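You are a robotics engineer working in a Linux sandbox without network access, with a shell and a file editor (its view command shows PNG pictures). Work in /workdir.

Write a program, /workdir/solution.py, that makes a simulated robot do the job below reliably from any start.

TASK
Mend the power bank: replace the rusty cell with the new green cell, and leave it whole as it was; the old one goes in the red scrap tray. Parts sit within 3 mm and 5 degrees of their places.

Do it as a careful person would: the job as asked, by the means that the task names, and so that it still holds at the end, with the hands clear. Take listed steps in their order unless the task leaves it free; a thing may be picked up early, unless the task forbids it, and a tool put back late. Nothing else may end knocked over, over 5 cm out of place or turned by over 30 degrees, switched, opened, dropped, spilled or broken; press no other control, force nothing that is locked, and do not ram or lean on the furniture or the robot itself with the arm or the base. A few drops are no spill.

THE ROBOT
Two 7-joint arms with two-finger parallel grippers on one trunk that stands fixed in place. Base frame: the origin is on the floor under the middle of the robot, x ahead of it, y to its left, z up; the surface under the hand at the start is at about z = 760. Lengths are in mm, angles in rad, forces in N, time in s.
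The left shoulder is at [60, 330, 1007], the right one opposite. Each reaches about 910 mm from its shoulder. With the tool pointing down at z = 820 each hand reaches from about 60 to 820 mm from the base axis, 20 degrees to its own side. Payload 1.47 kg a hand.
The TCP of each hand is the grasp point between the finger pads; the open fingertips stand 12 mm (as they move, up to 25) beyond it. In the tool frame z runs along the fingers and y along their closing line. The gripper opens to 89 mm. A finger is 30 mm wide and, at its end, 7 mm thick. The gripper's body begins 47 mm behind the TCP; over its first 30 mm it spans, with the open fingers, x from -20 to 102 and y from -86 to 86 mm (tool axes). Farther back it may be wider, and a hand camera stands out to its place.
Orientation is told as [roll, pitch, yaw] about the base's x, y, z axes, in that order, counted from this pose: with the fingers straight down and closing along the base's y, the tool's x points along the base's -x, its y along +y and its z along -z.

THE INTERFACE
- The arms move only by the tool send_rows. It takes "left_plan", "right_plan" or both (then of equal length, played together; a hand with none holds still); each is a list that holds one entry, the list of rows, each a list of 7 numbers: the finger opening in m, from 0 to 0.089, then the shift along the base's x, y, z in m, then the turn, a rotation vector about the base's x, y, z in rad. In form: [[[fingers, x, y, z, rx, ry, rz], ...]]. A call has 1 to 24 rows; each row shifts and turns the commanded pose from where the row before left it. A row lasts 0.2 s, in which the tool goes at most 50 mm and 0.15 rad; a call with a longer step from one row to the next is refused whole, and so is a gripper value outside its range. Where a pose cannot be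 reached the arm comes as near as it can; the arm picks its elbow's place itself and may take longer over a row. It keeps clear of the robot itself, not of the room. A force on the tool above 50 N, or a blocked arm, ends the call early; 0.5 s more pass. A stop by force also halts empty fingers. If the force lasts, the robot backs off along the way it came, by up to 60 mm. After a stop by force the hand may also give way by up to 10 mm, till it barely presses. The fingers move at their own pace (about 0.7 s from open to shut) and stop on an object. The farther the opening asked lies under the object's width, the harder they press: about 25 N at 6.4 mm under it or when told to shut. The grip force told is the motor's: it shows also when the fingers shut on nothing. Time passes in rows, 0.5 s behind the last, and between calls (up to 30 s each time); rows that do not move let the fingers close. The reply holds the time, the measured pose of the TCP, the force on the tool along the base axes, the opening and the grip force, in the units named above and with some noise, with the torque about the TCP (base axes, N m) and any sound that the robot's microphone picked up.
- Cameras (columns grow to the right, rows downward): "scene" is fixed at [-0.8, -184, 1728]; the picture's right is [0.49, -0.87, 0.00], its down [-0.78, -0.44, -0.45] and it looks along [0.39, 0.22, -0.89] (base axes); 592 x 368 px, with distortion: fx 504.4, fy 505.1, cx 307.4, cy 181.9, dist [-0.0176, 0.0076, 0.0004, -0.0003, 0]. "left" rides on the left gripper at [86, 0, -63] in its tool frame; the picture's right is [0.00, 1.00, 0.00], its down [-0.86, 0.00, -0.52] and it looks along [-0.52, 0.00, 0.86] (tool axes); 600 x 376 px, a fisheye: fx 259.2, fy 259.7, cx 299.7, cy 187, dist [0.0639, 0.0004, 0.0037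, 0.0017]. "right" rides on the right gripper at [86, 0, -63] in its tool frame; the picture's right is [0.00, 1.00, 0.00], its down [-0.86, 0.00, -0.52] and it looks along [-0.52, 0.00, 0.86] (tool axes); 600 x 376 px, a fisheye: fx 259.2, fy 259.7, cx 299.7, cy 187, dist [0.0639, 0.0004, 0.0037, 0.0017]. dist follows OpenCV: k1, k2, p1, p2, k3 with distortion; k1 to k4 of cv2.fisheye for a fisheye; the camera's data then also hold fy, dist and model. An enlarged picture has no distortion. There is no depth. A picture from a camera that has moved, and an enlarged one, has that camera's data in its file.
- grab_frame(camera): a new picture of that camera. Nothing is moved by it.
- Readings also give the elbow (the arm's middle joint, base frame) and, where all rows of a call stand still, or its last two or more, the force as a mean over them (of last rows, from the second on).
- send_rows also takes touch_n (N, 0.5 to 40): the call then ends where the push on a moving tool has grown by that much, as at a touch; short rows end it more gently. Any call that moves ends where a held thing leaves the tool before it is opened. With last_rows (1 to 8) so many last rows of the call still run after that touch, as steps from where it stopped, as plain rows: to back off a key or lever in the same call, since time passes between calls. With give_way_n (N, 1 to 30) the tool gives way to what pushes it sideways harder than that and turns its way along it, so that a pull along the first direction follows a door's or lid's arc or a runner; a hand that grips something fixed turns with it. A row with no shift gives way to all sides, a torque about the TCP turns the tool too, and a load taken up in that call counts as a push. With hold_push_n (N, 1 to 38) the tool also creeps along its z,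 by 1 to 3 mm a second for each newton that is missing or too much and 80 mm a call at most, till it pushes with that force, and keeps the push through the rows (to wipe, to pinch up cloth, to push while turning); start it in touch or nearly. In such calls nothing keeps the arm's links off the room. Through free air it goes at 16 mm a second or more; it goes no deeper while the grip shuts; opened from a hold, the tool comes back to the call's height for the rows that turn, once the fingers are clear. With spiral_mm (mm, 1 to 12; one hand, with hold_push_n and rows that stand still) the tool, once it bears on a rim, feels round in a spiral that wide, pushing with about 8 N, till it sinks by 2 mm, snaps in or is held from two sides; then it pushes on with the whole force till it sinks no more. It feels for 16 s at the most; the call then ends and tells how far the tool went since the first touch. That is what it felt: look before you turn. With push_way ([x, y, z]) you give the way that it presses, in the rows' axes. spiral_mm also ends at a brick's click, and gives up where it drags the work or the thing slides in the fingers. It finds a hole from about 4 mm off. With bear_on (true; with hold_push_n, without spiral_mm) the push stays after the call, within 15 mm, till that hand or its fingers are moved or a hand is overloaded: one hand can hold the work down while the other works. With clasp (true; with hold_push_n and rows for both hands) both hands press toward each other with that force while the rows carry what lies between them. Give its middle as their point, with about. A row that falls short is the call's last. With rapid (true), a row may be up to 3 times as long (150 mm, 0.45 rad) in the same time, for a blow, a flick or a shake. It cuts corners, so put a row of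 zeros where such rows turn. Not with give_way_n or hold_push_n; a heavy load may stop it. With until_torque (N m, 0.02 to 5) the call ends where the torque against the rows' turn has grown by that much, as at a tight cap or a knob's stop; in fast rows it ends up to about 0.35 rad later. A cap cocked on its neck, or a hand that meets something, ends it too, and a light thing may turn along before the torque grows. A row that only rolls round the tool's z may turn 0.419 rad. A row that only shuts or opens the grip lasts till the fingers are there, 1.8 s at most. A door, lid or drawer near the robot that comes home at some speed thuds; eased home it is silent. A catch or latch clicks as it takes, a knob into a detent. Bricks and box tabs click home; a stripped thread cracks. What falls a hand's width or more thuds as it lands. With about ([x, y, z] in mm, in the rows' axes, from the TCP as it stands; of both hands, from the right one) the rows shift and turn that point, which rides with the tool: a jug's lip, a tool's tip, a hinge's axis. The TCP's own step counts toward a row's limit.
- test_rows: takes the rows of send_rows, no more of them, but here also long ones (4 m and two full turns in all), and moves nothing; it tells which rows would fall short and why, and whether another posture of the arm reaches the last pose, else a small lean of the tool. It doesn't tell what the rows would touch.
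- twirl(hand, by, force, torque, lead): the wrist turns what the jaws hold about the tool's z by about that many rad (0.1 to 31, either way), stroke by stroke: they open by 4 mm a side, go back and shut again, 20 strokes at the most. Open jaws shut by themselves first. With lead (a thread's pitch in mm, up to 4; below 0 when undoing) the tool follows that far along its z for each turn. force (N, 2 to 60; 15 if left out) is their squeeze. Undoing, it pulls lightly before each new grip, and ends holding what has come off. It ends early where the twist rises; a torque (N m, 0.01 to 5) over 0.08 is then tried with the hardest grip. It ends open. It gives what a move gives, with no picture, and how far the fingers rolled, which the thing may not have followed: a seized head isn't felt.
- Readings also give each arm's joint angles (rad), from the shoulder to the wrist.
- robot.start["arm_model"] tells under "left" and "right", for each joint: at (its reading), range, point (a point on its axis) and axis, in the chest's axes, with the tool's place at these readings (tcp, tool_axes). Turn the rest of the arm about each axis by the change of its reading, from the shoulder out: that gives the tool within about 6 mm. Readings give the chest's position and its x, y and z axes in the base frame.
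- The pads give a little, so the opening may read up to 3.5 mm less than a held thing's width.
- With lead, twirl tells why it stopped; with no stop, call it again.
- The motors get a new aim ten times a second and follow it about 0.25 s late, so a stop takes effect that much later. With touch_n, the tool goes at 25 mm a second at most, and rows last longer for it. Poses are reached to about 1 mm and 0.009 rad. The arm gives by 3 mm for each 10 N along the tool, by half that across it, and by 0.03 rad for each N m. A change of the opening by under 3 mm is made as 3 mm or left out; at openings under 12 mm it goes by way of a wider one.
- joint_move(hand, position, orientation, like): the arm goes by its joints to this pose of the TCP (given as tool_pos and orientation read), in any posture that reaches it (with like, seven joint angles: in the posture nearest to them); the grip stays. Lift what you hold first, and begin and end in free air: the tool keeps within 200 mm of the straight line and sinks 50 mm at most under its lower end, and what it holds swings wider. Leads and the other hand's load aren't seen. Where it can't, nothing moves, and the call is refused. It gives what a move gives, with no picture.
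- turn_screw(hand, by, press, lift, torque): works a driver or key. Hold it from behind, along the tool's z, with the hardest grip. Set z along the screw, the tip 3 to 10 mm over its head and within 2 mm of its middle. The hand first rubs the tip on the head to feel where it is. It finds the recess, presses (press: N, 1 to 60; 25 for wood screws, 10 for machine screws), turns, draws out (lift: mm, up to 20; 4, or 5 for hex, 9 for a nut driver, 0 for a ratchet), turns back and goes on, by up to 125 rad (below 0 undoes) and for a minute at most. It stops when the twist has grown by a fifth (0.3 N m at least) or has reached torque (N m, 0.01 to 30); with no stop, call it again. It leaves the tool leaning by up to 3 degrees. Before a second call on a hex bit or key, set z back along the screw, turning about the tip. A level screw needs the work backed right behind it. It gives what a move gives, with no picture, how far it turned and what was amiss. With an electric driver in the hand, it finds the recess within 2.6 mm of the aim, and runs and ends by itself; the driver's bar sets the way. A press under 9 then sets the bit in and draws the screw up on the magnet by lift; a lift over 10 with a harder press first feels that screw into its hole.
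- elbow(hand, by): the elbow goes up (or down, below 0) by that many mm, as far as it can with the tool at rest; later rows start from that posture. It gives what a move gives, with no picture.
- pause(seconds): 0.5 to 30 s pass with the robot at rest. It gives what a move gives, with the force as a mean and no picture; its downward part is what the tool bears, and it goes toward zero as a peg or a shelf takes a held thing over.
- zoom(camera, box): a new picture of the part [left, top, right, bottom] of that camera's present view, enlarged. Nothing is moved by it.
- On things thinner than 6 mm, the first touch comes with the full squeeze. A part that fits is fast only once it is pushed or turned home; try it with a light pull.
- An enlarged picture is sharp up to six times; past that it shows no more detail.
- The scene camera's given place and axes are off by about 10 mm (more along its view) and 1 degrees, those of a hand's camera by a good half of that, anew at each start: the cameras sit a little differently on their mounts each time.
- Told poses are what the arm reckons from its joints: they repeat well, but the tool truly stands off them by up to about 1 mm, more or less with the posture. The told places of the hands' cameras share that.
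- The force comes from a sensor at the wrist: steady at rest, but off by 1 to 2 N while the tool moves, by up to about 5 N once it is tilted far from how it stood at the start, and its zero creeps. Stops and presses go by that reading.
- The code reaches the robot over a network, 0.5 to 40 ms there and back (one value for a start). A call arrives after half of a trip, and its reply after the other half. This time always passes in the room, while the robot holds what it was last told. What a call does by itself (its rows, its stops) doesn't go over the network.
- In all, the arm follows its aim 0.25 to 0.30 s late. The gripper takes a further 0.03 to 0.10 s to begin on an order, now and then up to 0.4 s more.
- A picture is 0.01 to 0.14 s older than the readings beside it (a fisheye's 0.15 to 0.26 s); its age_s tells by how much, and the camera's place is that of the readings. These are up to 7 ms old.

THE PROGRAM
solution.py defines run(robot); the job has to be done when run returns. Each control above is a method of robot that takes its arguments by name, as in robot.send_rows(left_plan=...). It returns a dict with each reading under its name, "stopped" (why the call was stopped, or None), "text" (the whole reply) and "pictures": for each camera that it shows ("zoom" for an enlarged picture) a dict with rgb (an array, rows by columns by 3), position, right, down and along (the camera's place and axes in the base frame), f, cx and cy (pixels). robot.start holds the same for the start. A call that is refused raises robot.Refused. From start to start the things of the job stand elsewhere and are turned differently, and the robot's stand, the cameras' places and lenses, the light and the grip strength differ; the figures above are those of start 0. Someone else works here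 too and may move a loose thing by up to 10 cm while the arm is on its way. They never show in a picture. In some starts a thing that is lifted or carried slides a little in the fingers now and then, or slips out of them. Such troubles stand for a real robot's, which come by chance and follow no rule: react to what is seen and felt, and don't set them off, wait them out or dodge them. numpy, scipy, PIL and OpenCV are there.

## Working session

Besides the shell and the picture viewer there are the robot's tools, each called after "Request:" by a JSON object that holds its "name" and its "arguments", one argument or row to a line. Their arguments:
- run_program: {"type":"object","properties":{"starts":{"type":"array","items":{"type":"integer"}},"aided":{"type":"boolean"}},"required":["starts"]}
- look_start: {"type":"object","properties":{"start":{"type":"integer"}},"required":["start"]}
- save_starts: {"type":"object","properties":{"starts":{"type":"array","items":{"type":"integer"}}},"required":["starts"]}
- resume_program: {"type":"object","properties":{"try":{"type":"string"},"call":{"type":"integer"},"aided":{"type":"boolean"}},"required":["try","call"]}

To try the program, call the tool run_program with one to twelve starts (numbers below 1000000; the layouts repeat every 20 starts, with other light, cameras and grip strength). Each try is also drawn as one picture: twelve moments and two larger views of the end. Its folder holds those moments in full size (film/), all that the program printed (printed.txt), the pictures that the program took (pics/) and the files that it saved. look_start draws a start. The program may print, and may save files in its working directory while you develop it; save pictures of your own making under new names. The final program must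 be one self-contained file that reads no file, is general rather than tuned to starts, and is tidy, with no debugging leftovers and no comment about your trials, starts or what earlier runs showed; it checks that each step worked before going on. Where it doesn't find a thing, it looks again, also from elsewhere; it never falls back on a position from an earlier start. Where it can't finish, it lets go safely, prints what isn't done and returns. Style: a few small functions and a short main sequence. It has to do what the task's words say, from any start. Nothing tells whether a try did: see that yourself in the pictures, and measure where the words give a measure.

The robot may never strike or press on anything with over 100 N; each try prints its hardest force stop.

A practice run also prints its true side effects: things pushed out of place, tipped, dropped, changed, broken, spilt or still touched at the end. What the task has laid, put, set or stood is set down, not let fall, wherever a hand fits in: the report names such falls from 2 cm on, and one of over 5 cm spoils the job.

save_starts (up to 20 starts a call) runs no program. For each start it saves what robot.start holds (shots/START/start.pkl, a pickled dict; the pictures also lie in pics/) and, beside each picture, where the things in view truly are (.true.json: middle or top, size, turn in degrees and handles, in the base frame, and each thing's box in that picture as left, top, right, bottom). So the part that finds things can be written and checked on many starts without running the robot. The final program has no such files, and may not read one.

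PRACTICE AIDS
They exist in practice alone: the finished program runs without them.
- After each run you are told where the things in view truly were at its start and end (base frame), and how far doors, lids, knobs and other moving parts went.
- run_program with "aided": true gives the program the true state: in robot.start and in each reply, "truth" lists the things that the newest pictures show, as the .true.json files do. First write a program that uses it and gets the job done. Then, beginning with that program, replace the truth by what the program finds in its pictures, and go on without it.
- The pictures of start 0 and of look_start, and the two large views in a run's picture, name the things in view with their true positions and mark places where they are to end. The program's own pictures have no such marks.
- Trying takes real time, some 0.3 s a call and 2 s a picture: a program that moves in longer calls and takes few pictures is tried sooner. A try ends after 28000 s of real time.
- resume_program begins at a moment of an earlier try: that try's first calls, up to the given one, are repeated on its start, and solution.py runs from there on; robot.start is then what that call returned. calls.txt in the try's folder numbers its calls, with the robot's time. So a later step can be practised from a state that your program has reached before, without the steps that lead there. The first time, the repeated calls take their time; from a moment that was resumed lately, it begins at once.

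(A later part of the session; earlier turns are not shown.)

```bash
cd /workdir && cat dev/base.py && cat dev/m1.py && cat dev/edit.py dev/mk.sh dev/log.py
```

```text
"""Mends the power bank. The right hand looks and works; the left hand is a vice while the snap fits are pulled off.

Lengths are in mm. A pose is a 4 x 4 matrix. A part's frame lies in the middle of its underside; a hand's frame lies at
its TCP, with z up the fingers and x away from the camera. A hold is the hand's pose in the frame of a part.
"""
from collections import namedtuple
from dataclasses import dataclass

import cv2
import numpy as np
from scipy.ndimage import gaussian_filter1d
from scipy.optimize import least_squares
from scipy.spatial import ConvexHull
from scipy.spatial.transform import Rotation

TABLE = 760.0
TURN = 2 * np.pi
FLIP = np.diag([-1.0, -1.0, 1.0, 1.0])


class Setback(Exception):
    """Something went wrong that another attempt may put right."""


# Geometry

def frame(x=0.0, y=0.0, z=0.0, yaw=0.0, pitch=0.0, roll=0.0):
    f = np.eye(4)
    f[:3, :3] = Rotation.from_euler("xyz", [roll, pitch, yaw]).as_matrix()
    f[:3, 3] = x, y, z
    return f


def carry(f, points):
    return np.asarray(points, float) @ f[:3, :3].T + f[:3, 3]


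def between(a, b):
    return np.linalg.inv(a) @ b


def heading(f):
    return np.arctan2(-f[0, 1], f[1, 1])


def wrap(angle):
    return (angle + np.pi) % TURN - np.pi


def near(a, b, distance, angle=np.inf):
    step = between(a, b)
    return np.linalg.norm(step[:3, 3]) < distance and Rotation.from_matrix(step[:3, :3]).magnitude() < angle


def level(pose):
    return frame(*pose[:2, 3], TABLE, heading(pose))


def aligned(pose, other):
    """The pose or its half turn, whichever is headed more like the other."""
    return pose if between(other, pose)[0, 0] > 0 else pose @ FLIP


def patch(pose, length, width):
    return tuple(pose[:2, 3]), (length, width), np.degrees(heading(pose))


def slab(length, width, radius, *heights):
    arcs = [(np.sign(np.cos(a + 1e-6 * s)) * (length / 2 - radius) + radius * np.cos(a),
             np.sign(np.sin(a + 1e-6 * s)) * (width / 2 - radius) + radius * np.sin(a))
            for a in np.arange(24) * TURN / 24 for s in (-1, 1)]
    return np.array([(x, y, z) for x, y in arcs for z in heights])


def rod(length, radius):
    return np.array([(s * (length / 2 - cut), r * np.cos(a), radius + r * np.sin(a)) for s in (-1, 1)
                     for cut, r in ((0, radius - 1), (1, radius)) for a in np.arange(32) * TURN / 32])


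# The robot

class Hand:
    def __init__(self, rig, side):
        self.rig, self.side, self.sign = rig, side, 1 if side == "left" else -1
        self.opening, self.load, self.hold, self.width = 88.0, None, None, 0

    def read(self, name):
        return np.array(self.rig.reply[f"{self.side}_{name}"], float)

    @property
    def pose(self):
        return frame(*self.read("tool_pos"), *self.read("orientation")[::-1])

    def from_shoulder(self, pose):
        x, y = pose[:2, 3] - [60, 330 * self.sign]
        return np.hypot(x, y), np.arctan2(y, x)

    def twist(self, pose):
        """The wrist's turn at a pose; its stop lies at 0 and at a full turn."""
        return (heading(pose) - self.from_shoulder(pose)[1]) % TURN

    def turn_to(self, goal):
        """The turn to the goal's heading that keeps off the wrist's stop."""
        now = np.pi + self.sign * self.read("joint angles")[6]
        rough = self.twist(goal) - now + self.from_shoulder(goal)[1] - self.from_shoulder(self.pose)[1]
        return rough + wrap(heading(goal) - heading(self.pose) - rough)

    def play(self, steps, **options):
        rows = [[self.opening / 1000, *map(float, step)] for step in steps]
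        for first in range(0, len(rows), 24):
            plan = {f"{self.side}_plan": [rows[first:first + 24]]}
            stopped = self.rig.call("send_rows", **plan, **options)["stopped"]
            if stopped:
                return stopped
        return None

    def move(self, goal, step=30.0, turn=None, **options):
        start = self.pose
        turn = wrap(heading(goal) - heading(start)) if turn is None else turn
        lean = [Rotation.from_matrix((frame(yaw=-heading(f)) @ f)[:3, :3]) for f in (start, goal)]
        tilt = (lean[1] * lean[0].inv()).as_rotvec()
        shift = goal[:3, 3] - start[:3, 3]
        n = int(max(np.linalg.norm(shift) / step, (abs(turn) + np.linalg.norm(tilt)) / 0.14)) + 1
        way = [Rotation.from_rotvec([0, 0, heading(start) + turn * t]) * Rotation.from_rotvec(tilt * t) * lean[0]
               for t in np.linspace(0, 1, n + 1)]
        return self.play([[*shift / n / 1000, *(b * a.inv()).as_rotvec()] for a, b in zip(way, way[1:])], **options)

    def swing(self, goal):
        stopped = self.move(goal, 20 if self.load else 35, self.turn_to(goal))
        if stopped and not near(self.pose, goal, 8, 0.1):
            raise Setback(stopped)

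    def rise(self, height, step=15.0):
        self.move(self.pose @ frame(z=height), step)

    def feel(self, goal, force=2.5):
        """Creeps down to the goal, trying twice where it is stopped. Returns how far short of the goal it got."""
        for attempt in range(5):
            before = self.pose
            if not self.move(goal, 4, touch_n=force) or (attempt and near(before, self.pose, 1)):
                break
        return between(goal, self.pose)[2, 3]

    def press(self, goal, force):
        self.move(goal, max(1, np.linalg.norm(between(goal, self.pose)[:3, 3]) / 23), touch_n=force)

    def rest(self):
        self.play(np.zeros((2, 6)))

    def settle(self, goal):
        for _ in range(4):
            self.move(goal, 15)
            if near(self.pose, goal, 0.45, 0.008):
                return

    def open(self, opening):
        self.opening, self.load = opening, None
        self.play(np.zeros((1, 6)))

    def grip(self, part, pose):
        self.width = part.width_in(between(pose, self.pose))
        self.open(12 if 15 < self.width < 25 else 0)
        if abs(self.read("opening") - self.width) > 3:
            self.open(self.width + 5)
            raise Setback(f"the {part.name} is not between the fingers")
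        self.load, self.hold, self.rig.places[part] = part, between(pose, self.pose), pose

    def release(self, margin=12):
        self.open(self.width + margin)
        self.rise(36)


class Rig:
    """The robot with its newest readings, the sounds that it has picked up, and where each part was last known to be."""

    def __init__(self, robot):
        self.robot, self.reply, self.heard, self.places = robot, robot.start, "", {}
        self.right, self.left = Hand(self, "right"), Hand(self, "left")

    def call(self, control, **arguments):
        try:
            self.reply = {**self.reply, **getattr(self.robot, control)(**arguments)}
        except self.robot.Refused as refusal:
            raise Setback(f"refused: {refusal}") from refusal
        self.heard += "".join(line for line in self.reply["text"].splitlines() if line.startswith("heard"))
        for hand in (self.right, self.left):
            if hand.load:
                self.places[hand.load] = hand.pose @ np.linalg.inv(hand.hold)
                if hand.read("opening") < hand.width - 4.5:
                    part, hand.load = hand.load, None
                    self.places[part] = level(self.places[part])
                    raise Setback(f"the {part.name} slipped out of the fingers")
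        return self.reply


def achieve(job, step):
    """Tries a step until it has worked, tidying up after each setback."""
    for attempt in range(8):
        try:
            if attempt:
                job.recover()
            step()
            return True
        except Setback as setback:
            print(f"{step.__name__}: {setback}")
    return False


def run(robot):
    job = Job(robot)
    steps = [job.survey, job.dismantle, job.scrap_old_cell, job.fit_new_cell, job.fit_clips, job.fit_lid, job.put_back]
    while steps and achieve(job, steps[0]):
        steps.pop(0)
    achieve(job, job.let_go)
    print("Not done: " + ", ".join(step.__name__ for step in steps) if steps else "The power bank is mended.")
def sub(path, *pairs):
    s=open(path).read()
    for a,b in pairs:
        assert s.count(a)==1,(s.count(a),a)
        s=s.replace(a,b)
    open(path,'w').write(s)
def span(path,a,b,new):
    s=open(path).read(); i=s.index(a); j=s.index(b,i) if b else len(s)
    open(path,'w').write(s[:i]+new+s[j:])
J,B,V='dev/job.py','dev/base.py','dev/vis.py'
#!/bin/bash
cat "$@" > /workdir/solution.py


import pickle, traceback
np.set_printoptions(precision=1, suppress=True, linewidth=200)
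SHOTS, JOB = [], []
_init = Job.__init__
def init(self, robot): _init(self, robot); JOB.append(self)
Job.__init__ = init
def brief(v):
    if isinstance(v, np.ndarray) and v.shape == (4, 4):
        return f"({v[0,3]:.1f} {v[1,3]:.1f} {v[2,3]:.1f} y{np.degrees(heading(v)):.1f} p{np.degrees(np.arcsin(np.clip(-v[2,0],-1,1))):.1f})"
    if isinstance(v, Part): return v.name
    if isinstance(v, Shot): return ""
    if isinstance(v, (float, np.floating)): return f"{v:.1f}"
    if isinstance(v, (list, tuple)): return "[" + " ".join(brief(x) for x in v) + "]"
    return "" if callable(v) or isinstance(v, np.ndarray) else str(v)[:90]
LOG = open("log.txt", "w")
CALLS = [0]
def say(*a): print(f"#{CALLS[0]}", *a, file=LOG, flush=True)
def traced(cls, name, after=lambda s: ""):
    f = getattr(cls, name)
    def g(self, *a, **k):
        try:
            r = f(self, *a, **k)
        except Exception as e:
            say(name, brief(a), "RAISED", str(e)[:150]); raise
        say(name, brief(a), "->", brief(r), after(self))
        return r
    g.__name__ = name
    setattr(cls, name, g)
def state(h): return f"{h.side[0]}{brief(h.pose)} F{h.read('force')} op{h.read('opening')}/{h.read('grip_force')}"
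class Spy:
    def __init__(s, robot): s.r = robot; s.start = robot.start; s.Refused = robot.Refused
    def __getattr__(s, n):
        def f(**k):
            r = getattr(s.r, n)(**k); CALLS[0] += 1
            if r.get("truth") and r.get("pictures"):
                say("truth", "; ".join(f"{t['name'].replace('power bank ','').replace(' cell','').replace('cell ','')} {t['centre']} {t['yaw']:.0f}/{t.get('tilt')}".replace(".0", "").replace(",", "") for t in r["truth"]
                    if "centre" in t and any(w in t["name"] for w in ("bank", "green", "rusty", "clip"))))
            if r.get("truth") and JOB and JOB[0].right.load and r.get("pictures"):
                h = JOB[0].right; key = {"power bank": "lid", "new cell": "green", "case": "case"}.get(h.load.name, h.load.name.replace("middle ", "").replace("end ", ""))
                ts = [t for t in r["truth"] if key in t["name"] and "centre" in t]
                if ts:
                    t = min(ts, key=lambda t: np.linalg.norm(t["centre"] - h.pose[:3, 3]))
                    say("inhand", h.load.name, carry(np.linalg.inv(h.pose), t["centre"]), "yaw", round((t["yaw"] - np.degrees(heading(h.pose)) + 90) % 180 - 90), "tilt", t.get("tilt"), "hold", brief(h.hold))
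            extra = [l for l in r["text"].split("\n") if l and not l.startswith(("left_", "right_", "chest", "time", "left joints allow", "right joints allow", "picture")) and "as much as was asked" not in l]
            if extra and n not in ("zoom", "grab_frame"): say("reply", r["time"], str(extra)[:200], r["right_tool_pos"])
            return r
        return f
for n in ("find", "take", "lower", "look_in_tray", "recover", "clamp", "draw_off", "snap_on", "bring",
          "dismantle", "scrap_old_cell", "fit_new_cell", "fit_clips", "put_back"): traced(Job, n)
traced(Job, "check_hold", lambda s: brief(s.right.hold))
traced(Job, "seize", lambda s: brief(s.right.hold) + f" clear {s.clearance(s.right.pose):.0f}")
traced(Job, "calibrate", lambda s: brief(s.places[BANK]))
traced(Job, "offer"); traced(Job, "turn_over")
traced(Job, "press_home", lambda s: s.heard)
traced(Job, "survey", lambda s: brief([s.leaflet.foot, s.leaflet.edge, s.bench]))
traced(Job, "travel", lambda s: f"clear {s.clearance(s.right.pose):.0f} j7 {s.right.read('joint angles')[6]} elbow {s.right.read('elbow')[2]}")
for n in ("feel", "press", "grip"): traced(Hand, n, state)
_measure, _fit, SCORES = measure, fit, []
def fit(*a):
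    r = _fit(*a); SCORES.append(r[0]); return r
def measure(shot, part, pose, free=FLAT, loose=False):
    SCORES.clear(); r = _measure(shot, part, pose, free, loose)
    say("measure", brief((part, pose)), len(free), "->", brief(r), " ".join(f"{s:.2f}" for s in SCORES)); return r
_contents = contents
def contents(shot, case, seat):
    rgb = plan_view(shot, case @ seat @ frame(z=17), np.arange(-24, 17, 2), [-4, -2, 0, 2, 4])[0]
    r = _contents(shot, case, seat); say("contents", brief(r), f"{np.median(green(rgb)):.2f} {np.median(red(rgb)):.2f}"); return r
_view = Job.view
def view(self, points=None):
    r = _view(self, points); SHOTS.append((CALLS[0], {k: v for k, v in r[0].items() if k != "rgb"}, r[1], self.right.pose)); return r
Job.view = view
_run = run
def run(robot):
    try:
        _run(Spy(robot))
    except Exception:
        say(traceback.format_exc()); print(traceback.format_exc()[-200:])
    pickle.dump(SHOTS, open("shots.pkl", "wb"))
```

```bash
cd /workdir && cat dev/vis.py
```

```text
# Pictures

Shot = namedtuple("Shot", "picture camera")


def pale(rgb):
    return (np.maximum(1.3 * rgb.min(-1) - 0.3 * rgb.max(-1), 0) / 200) ** 2


def blue(rgb):
    return 2 * (rgb[..., 2] - rgb[..., :2].max(-1)) / (rgb.max(-1) + 40)


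def green(rgb):
    return 2 * (rgb[..., 1] - rgb[..., ::2].max(-1)) / (rgb.max(-1) + 40)


def red(rgb):
    return 1.5 * (rgb[..., 0] - rgb[..., 1:].max(-1)) / (rgb.max(-1) + 40)


def rusty(rgb):
    return np.minimum(red(rgb), 3 * (rgb[..., 1] - rgb[..., 2]) / (rgb.max(-1) + 40))


def crimson(rgb):
    return red(rgb) - np.maximum(rusty(rgb), 0)


def green_or_crimson(rgb):
    return np.maximum(green(rgb), crimson(rgb)).clip(0)


def pixels(picture, rays):
    """Pixel coordinates of directions given in the camera's axes."""
    x, y, z = np.moveaxis(rays, -1, 0)
    if picture.get("model") == "fisheye":
        radius = np.hypot(x, y) + 1e-9
        angle = np.arctan2(radius, z)
        scale = angle * np.polyval([*picture["dist"][::-1], 1], angle ** 2) / radius
    else:
        scale = 1 / np.maximum(z, 1e-6)
    return np.stack([picture["f"] * x * scale + picture["cx"],
                     picture.get("fy", picture["f"]) * y * scale + picture["cy"]], -1).astype(np.float32)


def plan_view(shot, plane, xs, ys):
    """The picture redrawn on a grid in a plane, and the grid."""
    grid = np.dstack(np.meshgrid(xs, ys, [0.0], indexing="ij"))
    at = pixels(shot.picture, carry(between(shot.camera, plane), grid))
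    return cv2.remap(shot.picture["rgb"].astype(np.float32), at, None, cv2.INTER_LINEAR), grid[..., :2].astype(np.float32)


def blobs(mask, grid):
    count, labels, stats, _ = cv2.connectedComponentsWithStats(mask.astype(np.uint8))
    return [grid[labels == k] for k in sorted(range(1, count), key=lambda k: -stats[k, 4]) if stats[k, 4] > 60]


def guesses(shot, part, plane, xs, ys):
    """Rough poses of the patches that have the colour and size of a part lying on the plane."""
    size, sides = part.size, np.sort(part.size[:2])
    rgb, grid = plan_view(shot, plane @ frame(z=part.outlines[0][:, 2].mean()), xs, ys)
    strength = cv2.GaussianBlur(part.tint(rgb), (0, 0), 0.8)
    found = []
    for level in (0.25, 0.45, 0.7, 1.1, 0.12):
        for blob in blobs(strength > level, grid):
            (x, y), (a, b), angle = cv2.minAreaRect(blob)
            extra = np.sort([a, b]) - sides
            guess = plane @ frame(x, y, 0, np.radians(angle + 90 * ((a > b) != (size[0] > size[1]))))
            if np.all((extra > -0.3 * sides) & (extra < 12 + size[2])) and not any(near(guess, g, 2) for g in found):
                found.append(guess)
    return found


def tangents(shot, points, colour, reach):
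    """Planes through the camera that graze a convex thing, sought within reach of where its outline should be."""
    local = carry(np.linalg.inv(shot.camera), points)
    depth = local[:, 2].mean()
    flat = local[:, :2] / np.maximum(local[:, 2:], 1) * depth
    hull = flat[ConvexHull(flat, qhull_options="QJ").vertices]
    sides = np.roll(hull, -1, 0) - hull
    lengths = np.linalg.norm(sides, axis=1)
    walk = (np.arange(160) + 0.5) / 160 * lengths.sum()
    side = np.searchsorted(np.cumsum(lengths), walk)
    along = sides[side] / lengths[side, None]
    spots = hull[side] + along * (walk - np.cumsum(lengths)[side] + lengths[side])[:, None]
    out = along[:, ::-1] * [1, -1]
    offsets = np.linspace(-reach, reach, 121)
    blur = max(0.8 * depth / shot.picture["f"], 0.15)
    rgb, profile = shot.picture["rgb"].astype(np.float32), 0
    for slide in (-1.5 * blur, 0, 1.5 * blur):
        grid = (spots + slide * along)[:, None] + offsets[:, None] * out[:, None]
        at = pixels(shot.picture, np.dstack([grid, np.full(grid.shape[:2], depth)]))
        profile = profile + cv2.remap(rgb, at, None, cv2.INTER_LINEAR, borderMode=cv2.BORDER_REPLICATE) / 3
    sigma = blur / (reach / 60)
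    fall = -gaussian_filter1d(colour(profile), sigma, order=1, mode="nearest") * sigma
    best = fall.argmax(1)
    found = (fall.max(1) > 0.025) & (best > 0) & (best < 120)
    planes = np.c_[out, -((spots * out).sum(1) + offsets[best]) / depth][found]
    return planes / np.linalg.norm(planes, axis=1, keepdims=True)


def gaps(planes, camera, pose, outline):
    return (carry(between(camera, pose), outline) @ planes.T).max(0)


def fit(shot, outline, colour, pose, free, reaches):
    """The share of an outline that can be laid on edges in the picture, and the pose that does it."""
    def moved(values):
        change = np.zeros(6)
        change[list(free)] = values
        return pose @ frame(*change[:3], *change[3:] / 50)

    for reach in reaches:
        planes = tangents(shot, carry(pose, outline), colour, reach)
        if len(planes) < 30:
            return 0.0, pose
        best = least_squares(lambda v: np.r_[gaps(planes, shot.camera, moved(v), outline), 0.02 * v],
                             np.zeros(len(free)), loss="cauchy", f_scale=reach / 6)
        pose = moved(best.x)
    pixel = np.linalg.norm(pose[:3, 3] - shot.camera[:3, 3]) / shot.picture["f"]
    return np.sum(np.abs(best.fun[:len(planes)]) < 0.4 + pixel) / 160, pose


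def by_terminals(shot, case):
    """The case's pose, headed to the end that has the red terminals."""
    def redness(way):
        return crimson(plan_view(shot, way @ frame(z=19), [13, 21], [-14.5, 14.5])[0]).mean()
    return max(case, case @ FLIP, key=redness)


def by_collar(shot, cell):
    """A cell's pose, headed to its red end and placed by the line where the green ends."""
    xs, found = np.arange(8, 42, 0.2), []
    for way in (cell, cell @ FLIP):
        rgb = np.hstack([plan_view(shot, way @ frame(z=9.1 + 9.1 * np.cos(a)), xs, [9.1 * np.sin(a)])[0]
                         for a in np.linspace(-0.7, 0.7, 7)])
        sleeve, collar = [np.convolve(hue(rgb).clip(0, 0.4).mean(1), np.ones(20), "valid") for hue in (green, crimson)]
        match = sleeve[:-20] + collar[20:] + np.minimum(sleeve[:-20], collar[20:])
        found.append((match.max(), way @ frame((xs[match.argmax() + 20] - 23.3) * (match.max() > 12))))
    return max(found, key=lambda result: result[0])[1]


def top_is_up(shot, clip):
    """Whether a clip, seen across its width, shows the sharp rim of its hole: the underside's is bevelled."""
    grey = plan_view(shot, clip @ frame(z=6), np.arange(-1, 8, 0.05), np.linspace(-2.5, 2.5, 11))[0].min(-1).mean(1)
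    slope = gaussian_filter1d(grey / grey.max(), 3, order=1, mode="nearest") * 20
    edge = 110 + slope[110:].argmin()
    rises = slope[edge - 40:edge - 100:-1]
    return rises.max() > 0.12 and abs(2 + 0.05 * rises.argmax() - 3.4) < 0.5
```

```bash
cd /workdir && wc dev/job.py && sed -n 1,380p dev/job.py
```

```text
  616  3455 29593 dev/job.py


# The things

@dataclass(eq=False)
class Part:
    name: str
    outlines: list
    colour: object              # what sets its edge off from the surroundings
    tint: object                # what fills it
    least_score: float
    tips: float = 0             # height of the fingertips over its underside in a grip
    seat: object = None         # its pose in the case
    ends: object = None         # what tells its ends apart

    @property
    def size(self):
        return np.ptp(self.outlines[0], axis=0)

    def width_in(self, hold):
        """Its width between the fingers."""
        return self.size[np.argmax(np.abs(hold[:2, 1]))]

    def grasp(self, along=0, yaw=0):
        return frame(z=self.tips + fingertips(self.width_in(frame(yaw=yaw))), yaw=yaw) @ frame(along)

    def holds(self):
        """Ways to grip it: by the middle, crosswise, and with the fingers flush with either end."""
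        length, width = self.size[:2]
        return [self.grasp(side * min(abs(extent / 2 - 15) + 2, 30), yaw) for side in (0, 1, -1)
                for yaw, extent, gap in ((0, length, width), (np.pi / 2, width, length)) if gap < 70]


BANK = Part("power bank", [slab(111.2, 57.2, 5.6, 30.3)], pale, pale, 0.7, 13.4)
CASE = Part("case", [slab(112, 58, 6, 0, 11)], blue, blue, 0.4, 2, ends=by_terminals)
LID = Part("lid", [slab(111.2, 57.2, 5.6, 20.3)], pale, pale, 0.7, 3.4, frame(z=10))
CLIPS = [Part(name, [slab(12, 49, 2, 6), slab(12, 49, 2, 0, 6)], pale, pale, 0.7, 0.8, frame(post, 0, 21.5))
         for name, post in (("middle clip", 6), ("end clip", -36))]
NEW_CELL = Part("new cell", [rod(64.5, 9.1)], green_or_crimson, green, 0.33, 4, ends=by_collar)
OLD_CELL = Part("rusty cell", [rod(64.5, 9.1)], red, red, 0.4, 4)
TRAY = Part("scrap tray", [slab(130, 85, 9, 2, 24)], red, red, 0.4)

CELL_SEATS = frame(-15, 14.5, 2.6), frame(-15, -14.5, 2.6)
ALONG, FLAT, RAISED, PITCHED, ANYHOW = (0,), (0, 1, 3), range(4), range(5), range(6)     # a fit's freedoms

TABLETOP = frame(z=TABLE), np.arange(180, 900, 1.5), np.arange(-850, 500, 1.5)
LOOKOUTS = [frame(330, -140, 1100), frame(400, -400, 1100, -0.9), frame(300, 20, 1100), frame(400, -200, 1100, 1.57)]
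LEFT_REST = frame(280, 480, 1100, np.pi / 2)
VICE = frame(16, 0, -7.5, pitch=np.pi / 2)
HAND_SHAPE = [(x, side * y, z) for side in (-1, 1) for x, y, z in [
    (-112, 18, 58), (-112, 18, 95), (-60, 18, 100), (58, 18, 82), (15, 45, -25), (-15, 45, -25), (15, 72, 45),
    (-15, 72, 45), *[(x, y, z) for x, y in ((-40, 16), (-20, 40), (20, 40), (40, 16)) for z in (100, 160, 220, 280)]]]
PARKING = (-160, 0), (-120, -95), (-200, -95), (-20, -95), (-290, 0), (-290, -95), (-120, -175), (-200, -175)
CARRY = 40.0
RIM = 10.0


def fingertips(opening):
    return np.interp(opening, [0, 18, 30, 45, 58, 70, 89], [24.5, 25.2, 24.9, 23.3, 21.4, 18.8, 12])


def corners(part, pose, margin=6):
    low, high = part.outlines[0].min(0) - margin, part.outlines[0].max(0) + margin
    return carry(pose, [(x, y, z) for x in (low[0], high[0]) for y in (low[1], high[1]) for z in (low[2], high[2])])


def over(case, pose):
    return bool(np.all(np.abs(between(case, pose)[:2, 3]) < [58, 31]))


def best_fit(shot, part, pose, free):
    return max((fit(shot, outline, part.colour, pose @ frame(pitch=lean), free, reaches)
                for outline in part.outlines for lean in ((0, 0.2, -0.2) if 4 in free else (0,))
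                for reaches in ((3, 2, 1.5), (10, 5, 2.5, 1.5))), key=lambda result: result[0])


def measure(shot, part, guess, free=FLAT, loose=False):
    """The part's exact pose if the picture shows it near the guess, else None. A loose part may rest askew."""
    score, pose = best_fit(shot, part, guess, free)
    if loose and score < 0.75:
        askew = best_fit(shot, part, guess, ANYHOW)
        if askew[0] > 0.85 and askew[1][2, 3] > TABLE - 4:
            score, pose = askew
    xs, ys, zs = part.outlines[0].T
    inside = plan_view(shot, pose @ frame(z=zs.mean()), *[np.linspace(-0.8, 0.8, 9) * v.max() for v in (xs, ys)])[0]
    if score < part.least_score or (part is not CASE and np.median(part.tint(inside)) < 0.12):
        return None
    return part.ends(shot, pose) if part.ends else pose


def spot(shot, part, plane, xs, ys, free=FLAT):
    poses = [measure(shot, part, guess, free, part in (BANK, LID)) for guess in guesses(shot, part, plane, xs, ys)]
    return [pose for pose in poses if pose is not None]


def lying_on(shot, case, part):
    """Poses of such parts that sit in the case or lie on top of it."""
    span = np.arange(-100, 100, 1.0)
    poses = [] if part.seat is None else [measure(shot, part, way @ part.seat, RAISED) for way in (case, case @ FLIP)]
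    poses += spot(shot, part, case @ frame(z=10 if part is LID else 20), span, span, RAISED)
    return [pose for pose in poses if pose is not None and over(case, pose)]


def contents(shot, case, seat):
    """The cell that lies in a seat, by its colour, or None."""
    rgb = plan_view(shot, case @ seat @ frame(z=17), np.arange(-24, 17, 2), [-4, -2, 0, 2, 4])[0]
    return NEW_CELL if np.median(green(rgb)) > 0.15 else OLD_CELL if np.median(red(rgb)) > 0.12 else None


class Leaflet:
    """The leaning leaflet and the space behind it, which the hands keep out of."""

    def __init__(self, shot, tray):
        rgb, grid = plan_view(shot, *TABLETOP)
        white = (pale(rgb) > 0.22) & (grid[..., 0] > tray[0, 3])
        sheets = blobs(white, grid)
        if not sheets:
            raise Setback("the leaflet is not in sight")
        self.foot = np.median([sheets[0][sheets[0][:, 1] == y, 0].min() for y in np.unique(sheets[0][:, 1])])
        margin = (white & (np.abs(grid[..., 0] - self.foot) < 25)).astype(np.uint8)
        self.edge = blobs(cv2.morphologyEx(margin, cv2.MORPH_CLOSE, np.ones((1, 5))), grid)[0][:, 1].min()

    def distance(self, points):
        x, y, z = np.transpose(points)
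        return np.max([self.edge - y, 0.89 * (self.foot + 0.5 * (z - TABLE) - x), z - TABLE - 270], 0).min()

    def hides(self, shot, pose):
        return self.distance(np.linspace(shot.camera[:3, 3], pose[:3, 3], 80)) < -15


# Looking and handling

class Worker(Rig):
    def __init__(self, robot):
        super().__init__(robot)
        self.lens = lens = robot.start["pictures"]["right"]
        axes = self.right.pose[:3, :3].T @ np.c_[lens["right"], lens["down"], lens["along"]]
        self.mount = frame(-86, 0, 63, *Rotation.from_matrix(axes).as_euler("xyz")[::-1])
        self.leaflet, self.bench, self.fast, self.origins = None, None, [], {}

    def view(self, points=None):
        """A picture from the right hand, enlarged round the points if there are any."""
        self.right.rest()
        camera = self.right.pose @ self.mount
        if points is None:
            return Shot(self.call("grab_frame", camera="right")["pictures"]["right"], camera)
        at = pixels(self.lens, carry(np.linalg.inv(camera), points))
        box = np.clip([*at.min(0) - 20, *at.max(0) + 20], [0, 0, 60, 60], [539, 315, 599, 375])
        return Shot(self.call("zoom", camera="right", box=[int(v) for v in box])["pictures"]["zoom"], camera)

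    def sightings(self, shot, part):
        """Where the picture shows such a part lying loose, on the table or on top of the open case."""
        poses = [pose for pose in spot(shot, part, *TABLETOP) if not (self.leaflet and self.leaflet.hides(shot, pose))]
        if CASE not in self.places or part in (BANK, CASE, TRAY):
            return poses
        case = self.places[CASE]
        filled = [case @ seat for seat in (*CELL_SEATS, *[fast.seat for fast in self.fast])]
        return [pose for pose in poses if not over(case, pose)] + [
            pose for pose in lying_on(shot, case, part) if not any(near(pose, seat, 7) for seat in filled)]

    def close_up(self, part, pose):
        """An enlarged picture of the place, and the part's pose in it or None."""
        shot = self.view(corners(part, pose))
        free = RAISED if pose[2, 3] > TABLE + 5 or self.bench is None else FLAT
        return shot, measure(shot, part, pose, free, loose=part not in (CASE, TRAY))

    def find(self, part):
        """Looks for a part: from where the hand is, from higher up, then from the lookouts."""
        higher = frame(z=max(0, 980 - self.right.pose[2, 3])) @ self.right.pose
        last = self.places.get(part, self.right.pose)
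        for lookout in (self.right.pose, higher, *LOOKOUTS):
            self.travel(lookout)
            for pose in sorted(self.sightings(self.view(), part), key=lambda p: np.linalg.norm((p - last)[:2, 3])):
                if self.close_up(part, pose)[1] is not None:
                    self.places[part] = pose if part.ends else aligned(pose, last)
                    return self.places[part]
        raise Setback(f"the {part.name} is nowhere to be seen")

    def calibrate(self, bank):
        """Finds how the camera sits on the hand from views of the closed bank."""
        views, pose, span = [], bank, np.arange(-110, 110, 1.0)
        for x, y, z, yaw in ((-90, -60, 230, 1.57), (70, -30, 230, 1.57), (0, -10, 130, 1.57), (-10, -30, 140, 3.14),
                             (0, -20, 130, 4.71)):
            goal = frame(bank[0, 3] + x, bank[1, 3] + y, TABLE + z, yaw)
            while self.clearance(goal) < 20:
                goal = frame(y=-10) @ goal
            self.travel(goal)
            shot = self.view(corners(BANK, pose, 20))
            seen = [measure(shot, BANK, pose, RAISED), *spot(shot, BANK, pose, span, span, RAISED)]
            pose = next((pose for pose in seen if pose is not None), None)
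            if pose is None:
                raise Setback("the power bank is not where it was")
            views.append((tangents(shot, carry(pose, BANK.outlines[0]), pale, 2), shot.camera))

        def unpack(v):
            return frame(*v[:3], *v[3:6] / 100), bank @ frame(v[6], v[7], 0, v[8] / 50)

        def misfit(v):
            shift, pose = unpack(v)
            return np.concatenate([gaps(planes, camera @ shift, pose, BANK.outlines[0]) for planes, camera in views])

        values = np.zeros(9)
        for scale in (5, 1, 0.3):
            values = least_squares(misfit, values, loss="cauchy", f_scale=scale).x
        if np.percentile(np.abs(misfit(values)), 85) > 1.5:
            raise Setback("the views of the power bank do not agree")
        shift, self.places[BANK] = unpack(values)
        self.mount = self.mount @ shift

    def clearance(self, *hands):
        return min(self.leaflet.distance(carry(hand, HAND_SHAPE)) for hand in hands) if self.leaflet else np.inf

    def travel(self, goal):
        """Rises, goes over to the goal, round the leaflet if need be, and sinks onto it."""
        start, load = self.right.pose, self.right.load
        if near(start, goal, 15, 0.1):
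            stops = [goal]
        else:
            height = max(start[2, 3], goal[2, 3], TABLE + CARRY + (load.grasp()[2, 3] if load else 35))
            start, above = [frame(z=height - pose[2, 3]) @ pose for pose in (start, goal)]
            way = [frame(*start[:3, 3] * (1 - t) + above[:3, 3] * t, heading(start) + self.right.turn_to(goal) * t)
                   for t in np.linspace(0, 1, 30)]
            stops = [start, above, goal]
            if self.clearance(*way) < np.clip(self.clearance(way[0], way[-1]) - 1, 0, 20):
                corner = self.leaflet.foot - 100, self.leaflet.edge - 160, height
                stops[1:1] = frame(*corner, heading(start)), frame(*corner, heading(goal))
        for stop in stops:
            if not near(self.right.pose, stop, 2, 0.02):
                self.right.swing(stop)

    def best_hold(self, hold, *poses):
        """The hold or its half turn, whichever suits the wrist and the leaflet better with the part at these poses."""
        def ease(candidate):
            hands = [pose @ candidate for pose in poses]
            strain = max(0, *[abs(self.right.twist(hand) - np.pi) - np.pi + 0.6 for hand in hands])
            clear = self.clearance(*hands, *[frame(z=40) @ hand for hand in hands])
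            return min(clear, 25) - 100 * strain + np.sin(heading(hands[0])) - 0.02 * abs(self.right.turn_to(hands[0]))
        return max(hold, hold @ FLIP, key=ease)

    def follow(self, part, hover):
        """Hovers over a part, wherever it has got to, and measures it. Returns the picture."""
        for _ in range(6):
            pose = self.places[part] if part in self.places else self.find(part)
            self.travel(hover(pose))
            shot, seen = self.close_up(part, pose)
            if seen is None:
                self.find(part)
                continue
            self.places[part] = seen
            if near(hover(seen), self.right.pose, 8, 0.15):
                return shot
        raise Setback(f"the {part.name} could not be made out")

    def occupied(self, part, pose, length, width):
        """Whether another part is known to reach into such a rectangle of the table."""
        return any(cv2.rotatedRectangleIntersection(patch(pose, length, width), patch(place, *other.size[:2]))[0]
                   for other, place in self.places.items() if other is not part)

    def seize(self, part, pose, hand):
        """Grips a part with the hand at the given pose. Returns False if something is in the way of the fingers."""
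        turn = frame(yaw=heading(between(pose, hand)))
        width = part.width_in(turn)
        self.right.open(width + np.clip(width / 2.5, 7, 13))
        self.right.move(hand @ frame(z=32))
        self.right.settle(hand @ frame(z=28))
        if self.right.feel(hand, 3) > 3.5:
            self.right.move(hand @ frame(z=42))
            return False
        self.right.grip(part, pose)
        x, _, z = between(turn, self.right.hold)[:3, 3]
        self.right.hold = turn @ frame(x, 0, z)
        self.origins.setdefault(part, pose)
        return True

    def take(self, part, *bound_for):
        """Grips a loose part by its middle. One that is hemmed in is taken another way, to be set down in the open."""
        def choice(pose):
            return min(holds, key=lambda k: self.occupied(part, pose @ holds[k], 33, part.width_in(holds[k]) + 30))

        def hand(pose):
            return pose @ self.best_hold(holds[choice(pose)], pose, *bound_for)

        holds, self.right.opening = dict(enumerate(part.holds())), 70
        while holds and not self.right.load:
            self.follow(part, lambda pose: hand(pose) @ frame(z=42))
            pose = self.places[part]
            tried = choice(pose)
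            if self.seize(part, pose, hand(pose)) and tried == 0:
                return
            del holds[tried]
        raise Setback(f"the {part.name} was hemmed in")

    def check_hold(self):
        """Looks at the load and takes over the hold that the camera sees, unless it has slid too far."""
        part = self.right.load
        free, slack = (PITCHED, 10) if part is BANK else ((0, 2, 4), 11) if part is LID else (ALONG, 1.8)
        shot = self.view(corners(part, self.places[part]))
        seen = measure(shot, part, self.places[part], free)
        if seen is None or not near(seen, self.places[part], slack, 0.3):
            raise Setback(f"the {part.name} has slid in the fingers")
        self.right.hold, self.places[part] = between(seen, self.right.pose), seen
        return shot

    def lower(self, pose, floor=TABLE):
        """Lowers the load until it touches. Returns how far above the floor that was."""
        bottom = carry(pose, self.right.load.outlines[0] * [1, 0, 0])[:, 2].min()
        self.travel(frame(z=floor + 12 - bottom) @ pose @ self.right.hold)
        return self.right.feel(frame(z=floor - 12 - bottom) @ pose @ self.right.hold) - 12

    def put(self, *places):
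        """Sets the load down at the first of the places that is free."""
        part = self.right.load
        for place in places:
            if self.lower(place) < 5.5:
                break
        self.right.release()
        self.places[part] = level(self.places[part])


# The job

class Job(Worker):
    def __init__(self, robot):
        super().__init__(robot)
        self.stance = None

    def park(self):
        part, turn = self.right.load, frame(yaw=heading(self.right.hold))
        spots = [aligned(self.bench @ frame(x, y) @ turn, self.places[part]) for x, y in ((0, 0), *PARKING)]
        free = [spot for spot in spots[1:] if not self.occupied(part, spot, *part.size[:2] + 45)]
        self.put(*(spots[:1] + free if part in (BANK, CASE) else free)[:2])

    def turn_over(self):
        """Rolls a clip top up by quarter turns, each from a steep grip with a corner of the fingers."""
        part, pose = self.right.load, self.bench @ frame(-360, -95)
        self.put(aligned(pose, self.places[part]))
        for _ in range(3):
            steep, back = [pose @ frame(z=0.8, pitch=lean) @ frame(-15, 0, fingertips(49)) for lean in (1.1, -0.3)]
            self.travel(steep @ frame(z=32))
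            if not self.seize(part, pose, steep):
                return
            self.travel(frame(z=20) @ back)
            self.right.feel(back)
            self.right.release()
            self.places[part] = pose = pose @ frame(-4)
            self.travel(pose @ part.grasp() @ frame(z=42))
            shot = self.view(corners(part, pose))
            seen = measure(shot, part, pose)
            if seen is not None and top_is_up(shot, seen):
                return

    def survey(self):
        self.left.move(frame(320, self.left.pose[1, 3] + 60, 1100))
        self.left.swing(LEFT_REST)
        self.travel(frame(330, -200, 1100, -0.3))
        self.travel(LOOKOUTS[0])
        picture, hand = self.view().picture, self.right.pose
        tray = self.find(TRAY)
        self.leaflet = Leaflet(Shot(picture, hand @ self.mount), tray)
        self.calibrate(level(self.find(BANK)))
        self.leaflet = Leaflet(Shot(picture, hand @ self.mount), tray)
        self.travel(LOOKOUTS[0])
        cell = self.find(NEW_CELL)
        x, y = self.leaflet.foot - 70, self.leaflet.edge - 240
        self.bench = frame(x, min(y, cell[1, 3] - 120) if cell[0, 3] < x + 150 else y, TABLE, np.pi / 2)

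    def clamp(self):
        """Holds the load up, end on to the left hand, which then grips the case below the seam."""
        part, turn = self.right.load, frame(yaw=heading(self.right.hold))
        tilted = frame(z=42) @ self.bench @ frame(pitch=-0.45)
        self.stance = self.bench @ turn @ (frame() if part is BANK else between(self.places[CASE], self.stance))
        self.travel(tilted @ turn @ self.right.hold)
        self.left.opening = 76
        self.left.swing(frame(y=280, z=220) @ self.bench)
        self.left.move(tilted @ VICE @ frame(z=100))
        if part is BANK:
            self.check_hold()
            self.travel(tilted @ turn @ self.right.hold)
        case = self.places[part] @ turn
        self.left.move(case @ VICE @ frame(z=70))
```

```bash
cd /workdir && sed -n 381,800p dev/job.py
```

```text
        if self.left.feel(case @ VICE, 4) > 6:
            raise Setback("the left hand could not get round the case")
        self.left.grip(CASE, case)

    def withdraw_left(self):
        if not near(self.left.pose, LEFT_REST, 50):
            self.left.open(76)
            if self.left.pose[2, 3] < TABLE + 70:
                self.left.rise(100, 20)
            self.left.move(frame(y=280, z=220) @ self.bench)
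            self.left.swing(LEFT_REST)

    def draw_off(self, slant=0.0):
        """Pulls the lid or a clip off the clamped case and sets it down."""
        start, self.heard = self.right.pose, ""
        self.right.move(start @ frame(slant, 0, 20), 1)
        if "pop" not in self.heard and self.right.read("force")[2] < -3:
            self.right.move(start, 3)
            self.right.release()
            raise Setback("a snap fit does not come off")
        if self.right.load is BANK:
            self.right.load, self.right.hold = LID, between(LID.seat, self.right.hold)
        if self.right.load is LID:
            self.places.pop(BANK, None)
            self.right.rise(12)
        self.park()

    def take_case(self, case):
        """Grips the open case by the end that it is headed away from."""
        if not self.seize(CASE, case, case @ CASE.grasp(-30)):
            raise Setback("something is in the way round the case")

    def look_at_case(self):
        """The open case's pose and a picture of it, whether it lies on the table or is clamped."""
        if not self.left.load:
            return self.inspect()
        case = self.places[CASE]
        self.travel(case @ frame(25, 0, 115))
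        shot = self.view(corners(BANK, case @ frame(z=-5), 12))
        seen = measure(shot, CASE, case, PITCHED)
        if seen is not None and not near(aligned(seen, case), case, 4, 0.1):
            case = aligned(seen, case)
            self.left.hold = between(case, self.left.pose)
        return case, shot

    def dismantle(self):
        self.fast = []
        if BANK in self.places and "pop" not in self.heard:
            self.unclamp(self.places.get(CASE))
            self.take(BANK)
            self.clamp()
            self.draw_off()
        self.places.pop(BANK, None)
        for _ in range(8):
            case, shot = self.look_at_case()
            found = [(part, pose) for part in (LID, *CLIPS[::-1]) for pose in lying_on(shot, case, part)]
            if not found:
                return self.unclamp(case)
            part, pose = found[0]
            along = between(case, pose)[0, 3]
            if not self.left.load:
                self.travel(case @ FLIP @ CASE.grasp(-30) @ frame(z=50))
                self.take_case(case @ FLIP)
                self.clamp()
                self.right.release()
            elif part in CLIPS and -39 < along < -33:
                self.unclamp(case)      # too far from the left hand's grip to be pulled: turn the case round
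            else:
                part = CLIPS[int(abs(along) > 21)] if part in CLIPS else part
                hand = aligned(pose, case) @ part.grasp() @ frame(z=-2 * (part in CLIPS))
                if self.seize(part, aligned(pose, self.stance), hand):
                    self.draw_off(0.35 * (along - VICE[0, 3]) * (part in CLIPS))    # straight away from the left grip
        raise Setback("the case is not clear yet")

    def unclamp(self, case):
        """Takes the case from the left hand, if it is there, and sets it down."""
        if self.left.load:
            self.take_case(case)
            self.left.open(76)
            self.left.rise(100, 20)
            self.park()
            self.withdraw_left()

    def inspect(self):
        """Measures the open case from above. Returns its pose and the picture."""
        shot = self.follow(CASE, lambda case: case @ self.best_hold(frame(z=35), case) @ frame(25, 0, 40))
        return level(self.places[CASE]), shot

    def reach_in(self, hand):
        """Sinks between the posts until the fingers touch the rim, feeling along the case for the gap."""
        goal = frame(z=TABLE + RIM + fingertips(18) - 1.5 - hand[2, 3]) @ hand
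        self.travel(goal @ frame(z=32))
        for shift in (0, 1, -1, 2, -2):
            self.right.settle(goal @ frame(shift, 0, 23))
            if self.right.feel(goal @ frame(shift)) < 4:
                return
            self.right.move(goal @ frame(shift, 0, 23))
        raise Setback("the fingers do not go in between the posts")

    def over_tray(self, tray):
        """Where a cell is laid in the tray, leaning with the hand if the tray is far."""
        reach, bearing = self.right.from_shoulder(tray)
        lean = frame(*tray[:3, 3], bearing, -np.clip((reach - 640) / 300, 0, 0.4))
        return lean @ frame(yaw=heading(aligned(tray, frame(yaw=-np.pi / 2))) - bearing) @ frame(12)

    def look_in_tray(self):
        """Whether the rusty cell lies in the tray."""
        shot = self.follow(TRAY, lambda tray: frame(z=CARRY) @ self.over_tray(tray) @ OLD_CELL.grasp())
        floor = plan_view(shot, self.places[TRAY] @ frame(z=14), np.arange(-58, 58), np.arange(-36, 36))[0]
        return np.sum(rusty(floor) > 0.25) > 200

    def scrap_old_cell(self):
        self.right.opening = 22
        case, shot = self.inspect()
        seats = [case @ seat for seat in CELL_SEATS if contents(shot, case, seat) is OLD_CELL]
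        if seats:
            cell = aligned(seats[0], frame(yaw=-np.pi / 2))
            self.reach_in(cell)
            self.right.grip(OLD_CELL, cell)
            self.right.rise(24, 6)
        elif self.look_in_tray():
            return
        else:
            self.find(OLD_CELL)
            self.take(OLD_CELL)
        self.right.hold = frame(yaw=heading(self.right.hold)) @ self.right.hold
        self.look_in_tray()
        self.lower(self.over_tray(self.places[TRAY]), TABLE + 4)
        self.right.release(8)
        if not self.look_in_tray():
            raise Setback("the rusty cell is not in the tray")

    def bring(self, part, seat):
        """Fetches a part and carries it to above its seat."""
        case = self.places[CASE]
        self.take(part, seat)
        lift = frame(z=TABLE + CARRY - seat[2, 3])
        self.travel(frame(90) @ lift @ seat @ self.right.hold)
        seen = measure(self.view(corners(CASE, case)), CASE, case, RAISED)
        if seen is None or not near(level(aligned(seen, case)), level(case), 3.5, 0.06):
            raise Setback("the case has been moved")
        shot = self.check_hold()
        if part in CLIPS and not top_is_up(shot, aligned(self.places[part], self.right.pose)):
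            self.turn_over()
            raise Setback(f"the {part.name} did not lie top up")
        self.travel(lift @ seat @ self.right.hold)

    def fit_new_cell(self):
        for _ in range(3):
            case, shot = self.inspect()
            empty = [case @ seat for seat in CELL_SEATS if contents(shot, case, seat) is not NEW_CELL]
            if not empty:
                return
            self.bring(NEW_CELL, empty[0])
            self.reach_in(empty[0] @ self.right.hold)
            self.right.open(22)
            self.right.rise(30, 8)
        raise Setback("a seat is still empty")

    def offer(self, case):
        """Lays a clip or the lid on its seat, feeling round for the place where it sinks in."""
        part = self.right.load
        middle, force = (-0.4, 3) if part is LID else (0.4, 13)
        for x, y in ((0, 0), (1.2, 0), (-1.2, 0), (0, 1.2), (0, -1.2)):
            seat = aligned(case @ frame(middle + x, y) @ part.seat, self.stance)
            if self.right.feel(seat @ frame(z=9) @ self.right.hold) < 2:
                self.right.settle(seat @ frame(z=9) @ self.right.hold)
                self.right.press(seat @ frame(z=-7) @ self.right.hold, force)
            if between(seat, self.places[part])[2, 3] > 3.4:
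                self.check_hold()
            if between(seat, self.places[part])[2, 3] <= 3.4:
                return self.right.release()
            self.right.rise(12)
        raise Setback(f"the {part.name} does not find its seat")

    def press_home(self, part):
        """Presses on a part with shut fingers, slanting inward by as much as the arm gives outward."""
        top = level(aligned(self.places[part], self.right.pose)) @ frame(z=part.seat[2, 3] + part.outlines[0][0, 2])
        self.right.open(0)
        for force in (32, 40):
            self.right.settle(frame(2, 0, fingertips(0) + 6) @ top)
            self.right.press(frame(-10, 0, fingertips(0) - 24) @ top, force)
            self.right.rise(12, 6)
            if "snap" in self.heard:
                return self.right.rise(24)
        raise Setback(f"the {part.name} did not snap home")

    def snap_on(self, part):
        """Fits a clip or the lid, the way round that it was."""
        if self.occupied(part, self.places[part], *part.size[:2]):
            self.take(part)
            self.park()
        case, self.heard = self.inspect()[0], ""
        self.bring(part, aligned(case @ part.seat, self.stance))
        self.offer(case)
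        self.press_home(part)
        self.fast.append(part)

    def fit_clips(self):
        for clip in CLIPS:
            if clip not in self.fast:
                self.snap_on(clip)
        case, shot = self.inspect()
        for clip in CLIPS:
            seen = measure(shot, clip, case @ clip.seat, RAISED)
            if seen is None or not near(level(seen), level(case @ clip.seat), 3, 0.075):
                self.dismantle()
                raise Setback(f"the {clip.name} sat askew")

    def fit_lid(self):
        self.snap_on(LID)
        self.places = {BANK: aligned(level(self.places[CASE]), self.stance), TRAY: self.places[TRAY]}

    def put_back(self):
        home = self.origins[BANK]
        self.take(BANK, home)
        self.put(home)
        self.follow(BANK, lambda bank: bank @ self.right.hold @ frame(z=42))
        if not near(self.places[BANK], home, 20, 0.2):
            raise Setback("the power bank is not back in its place")

    def recover(self):
        """Sets down what the right hand still holds, and draws back the left hand unless it has the case."""
        if not self.left.load and self.bench is not None:
            self.withdraw_left()
        if self.right.load:
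            self.park()
            return
        if self.right.read("grip_force") > 5:
            self.right.open(self.right.read("opening") + 6)
        self.right.rise(30)

    def let_go(self):
        self.recover()
        self.unclamp(self.places.get(CASE))
        self.right.rise(60)
```

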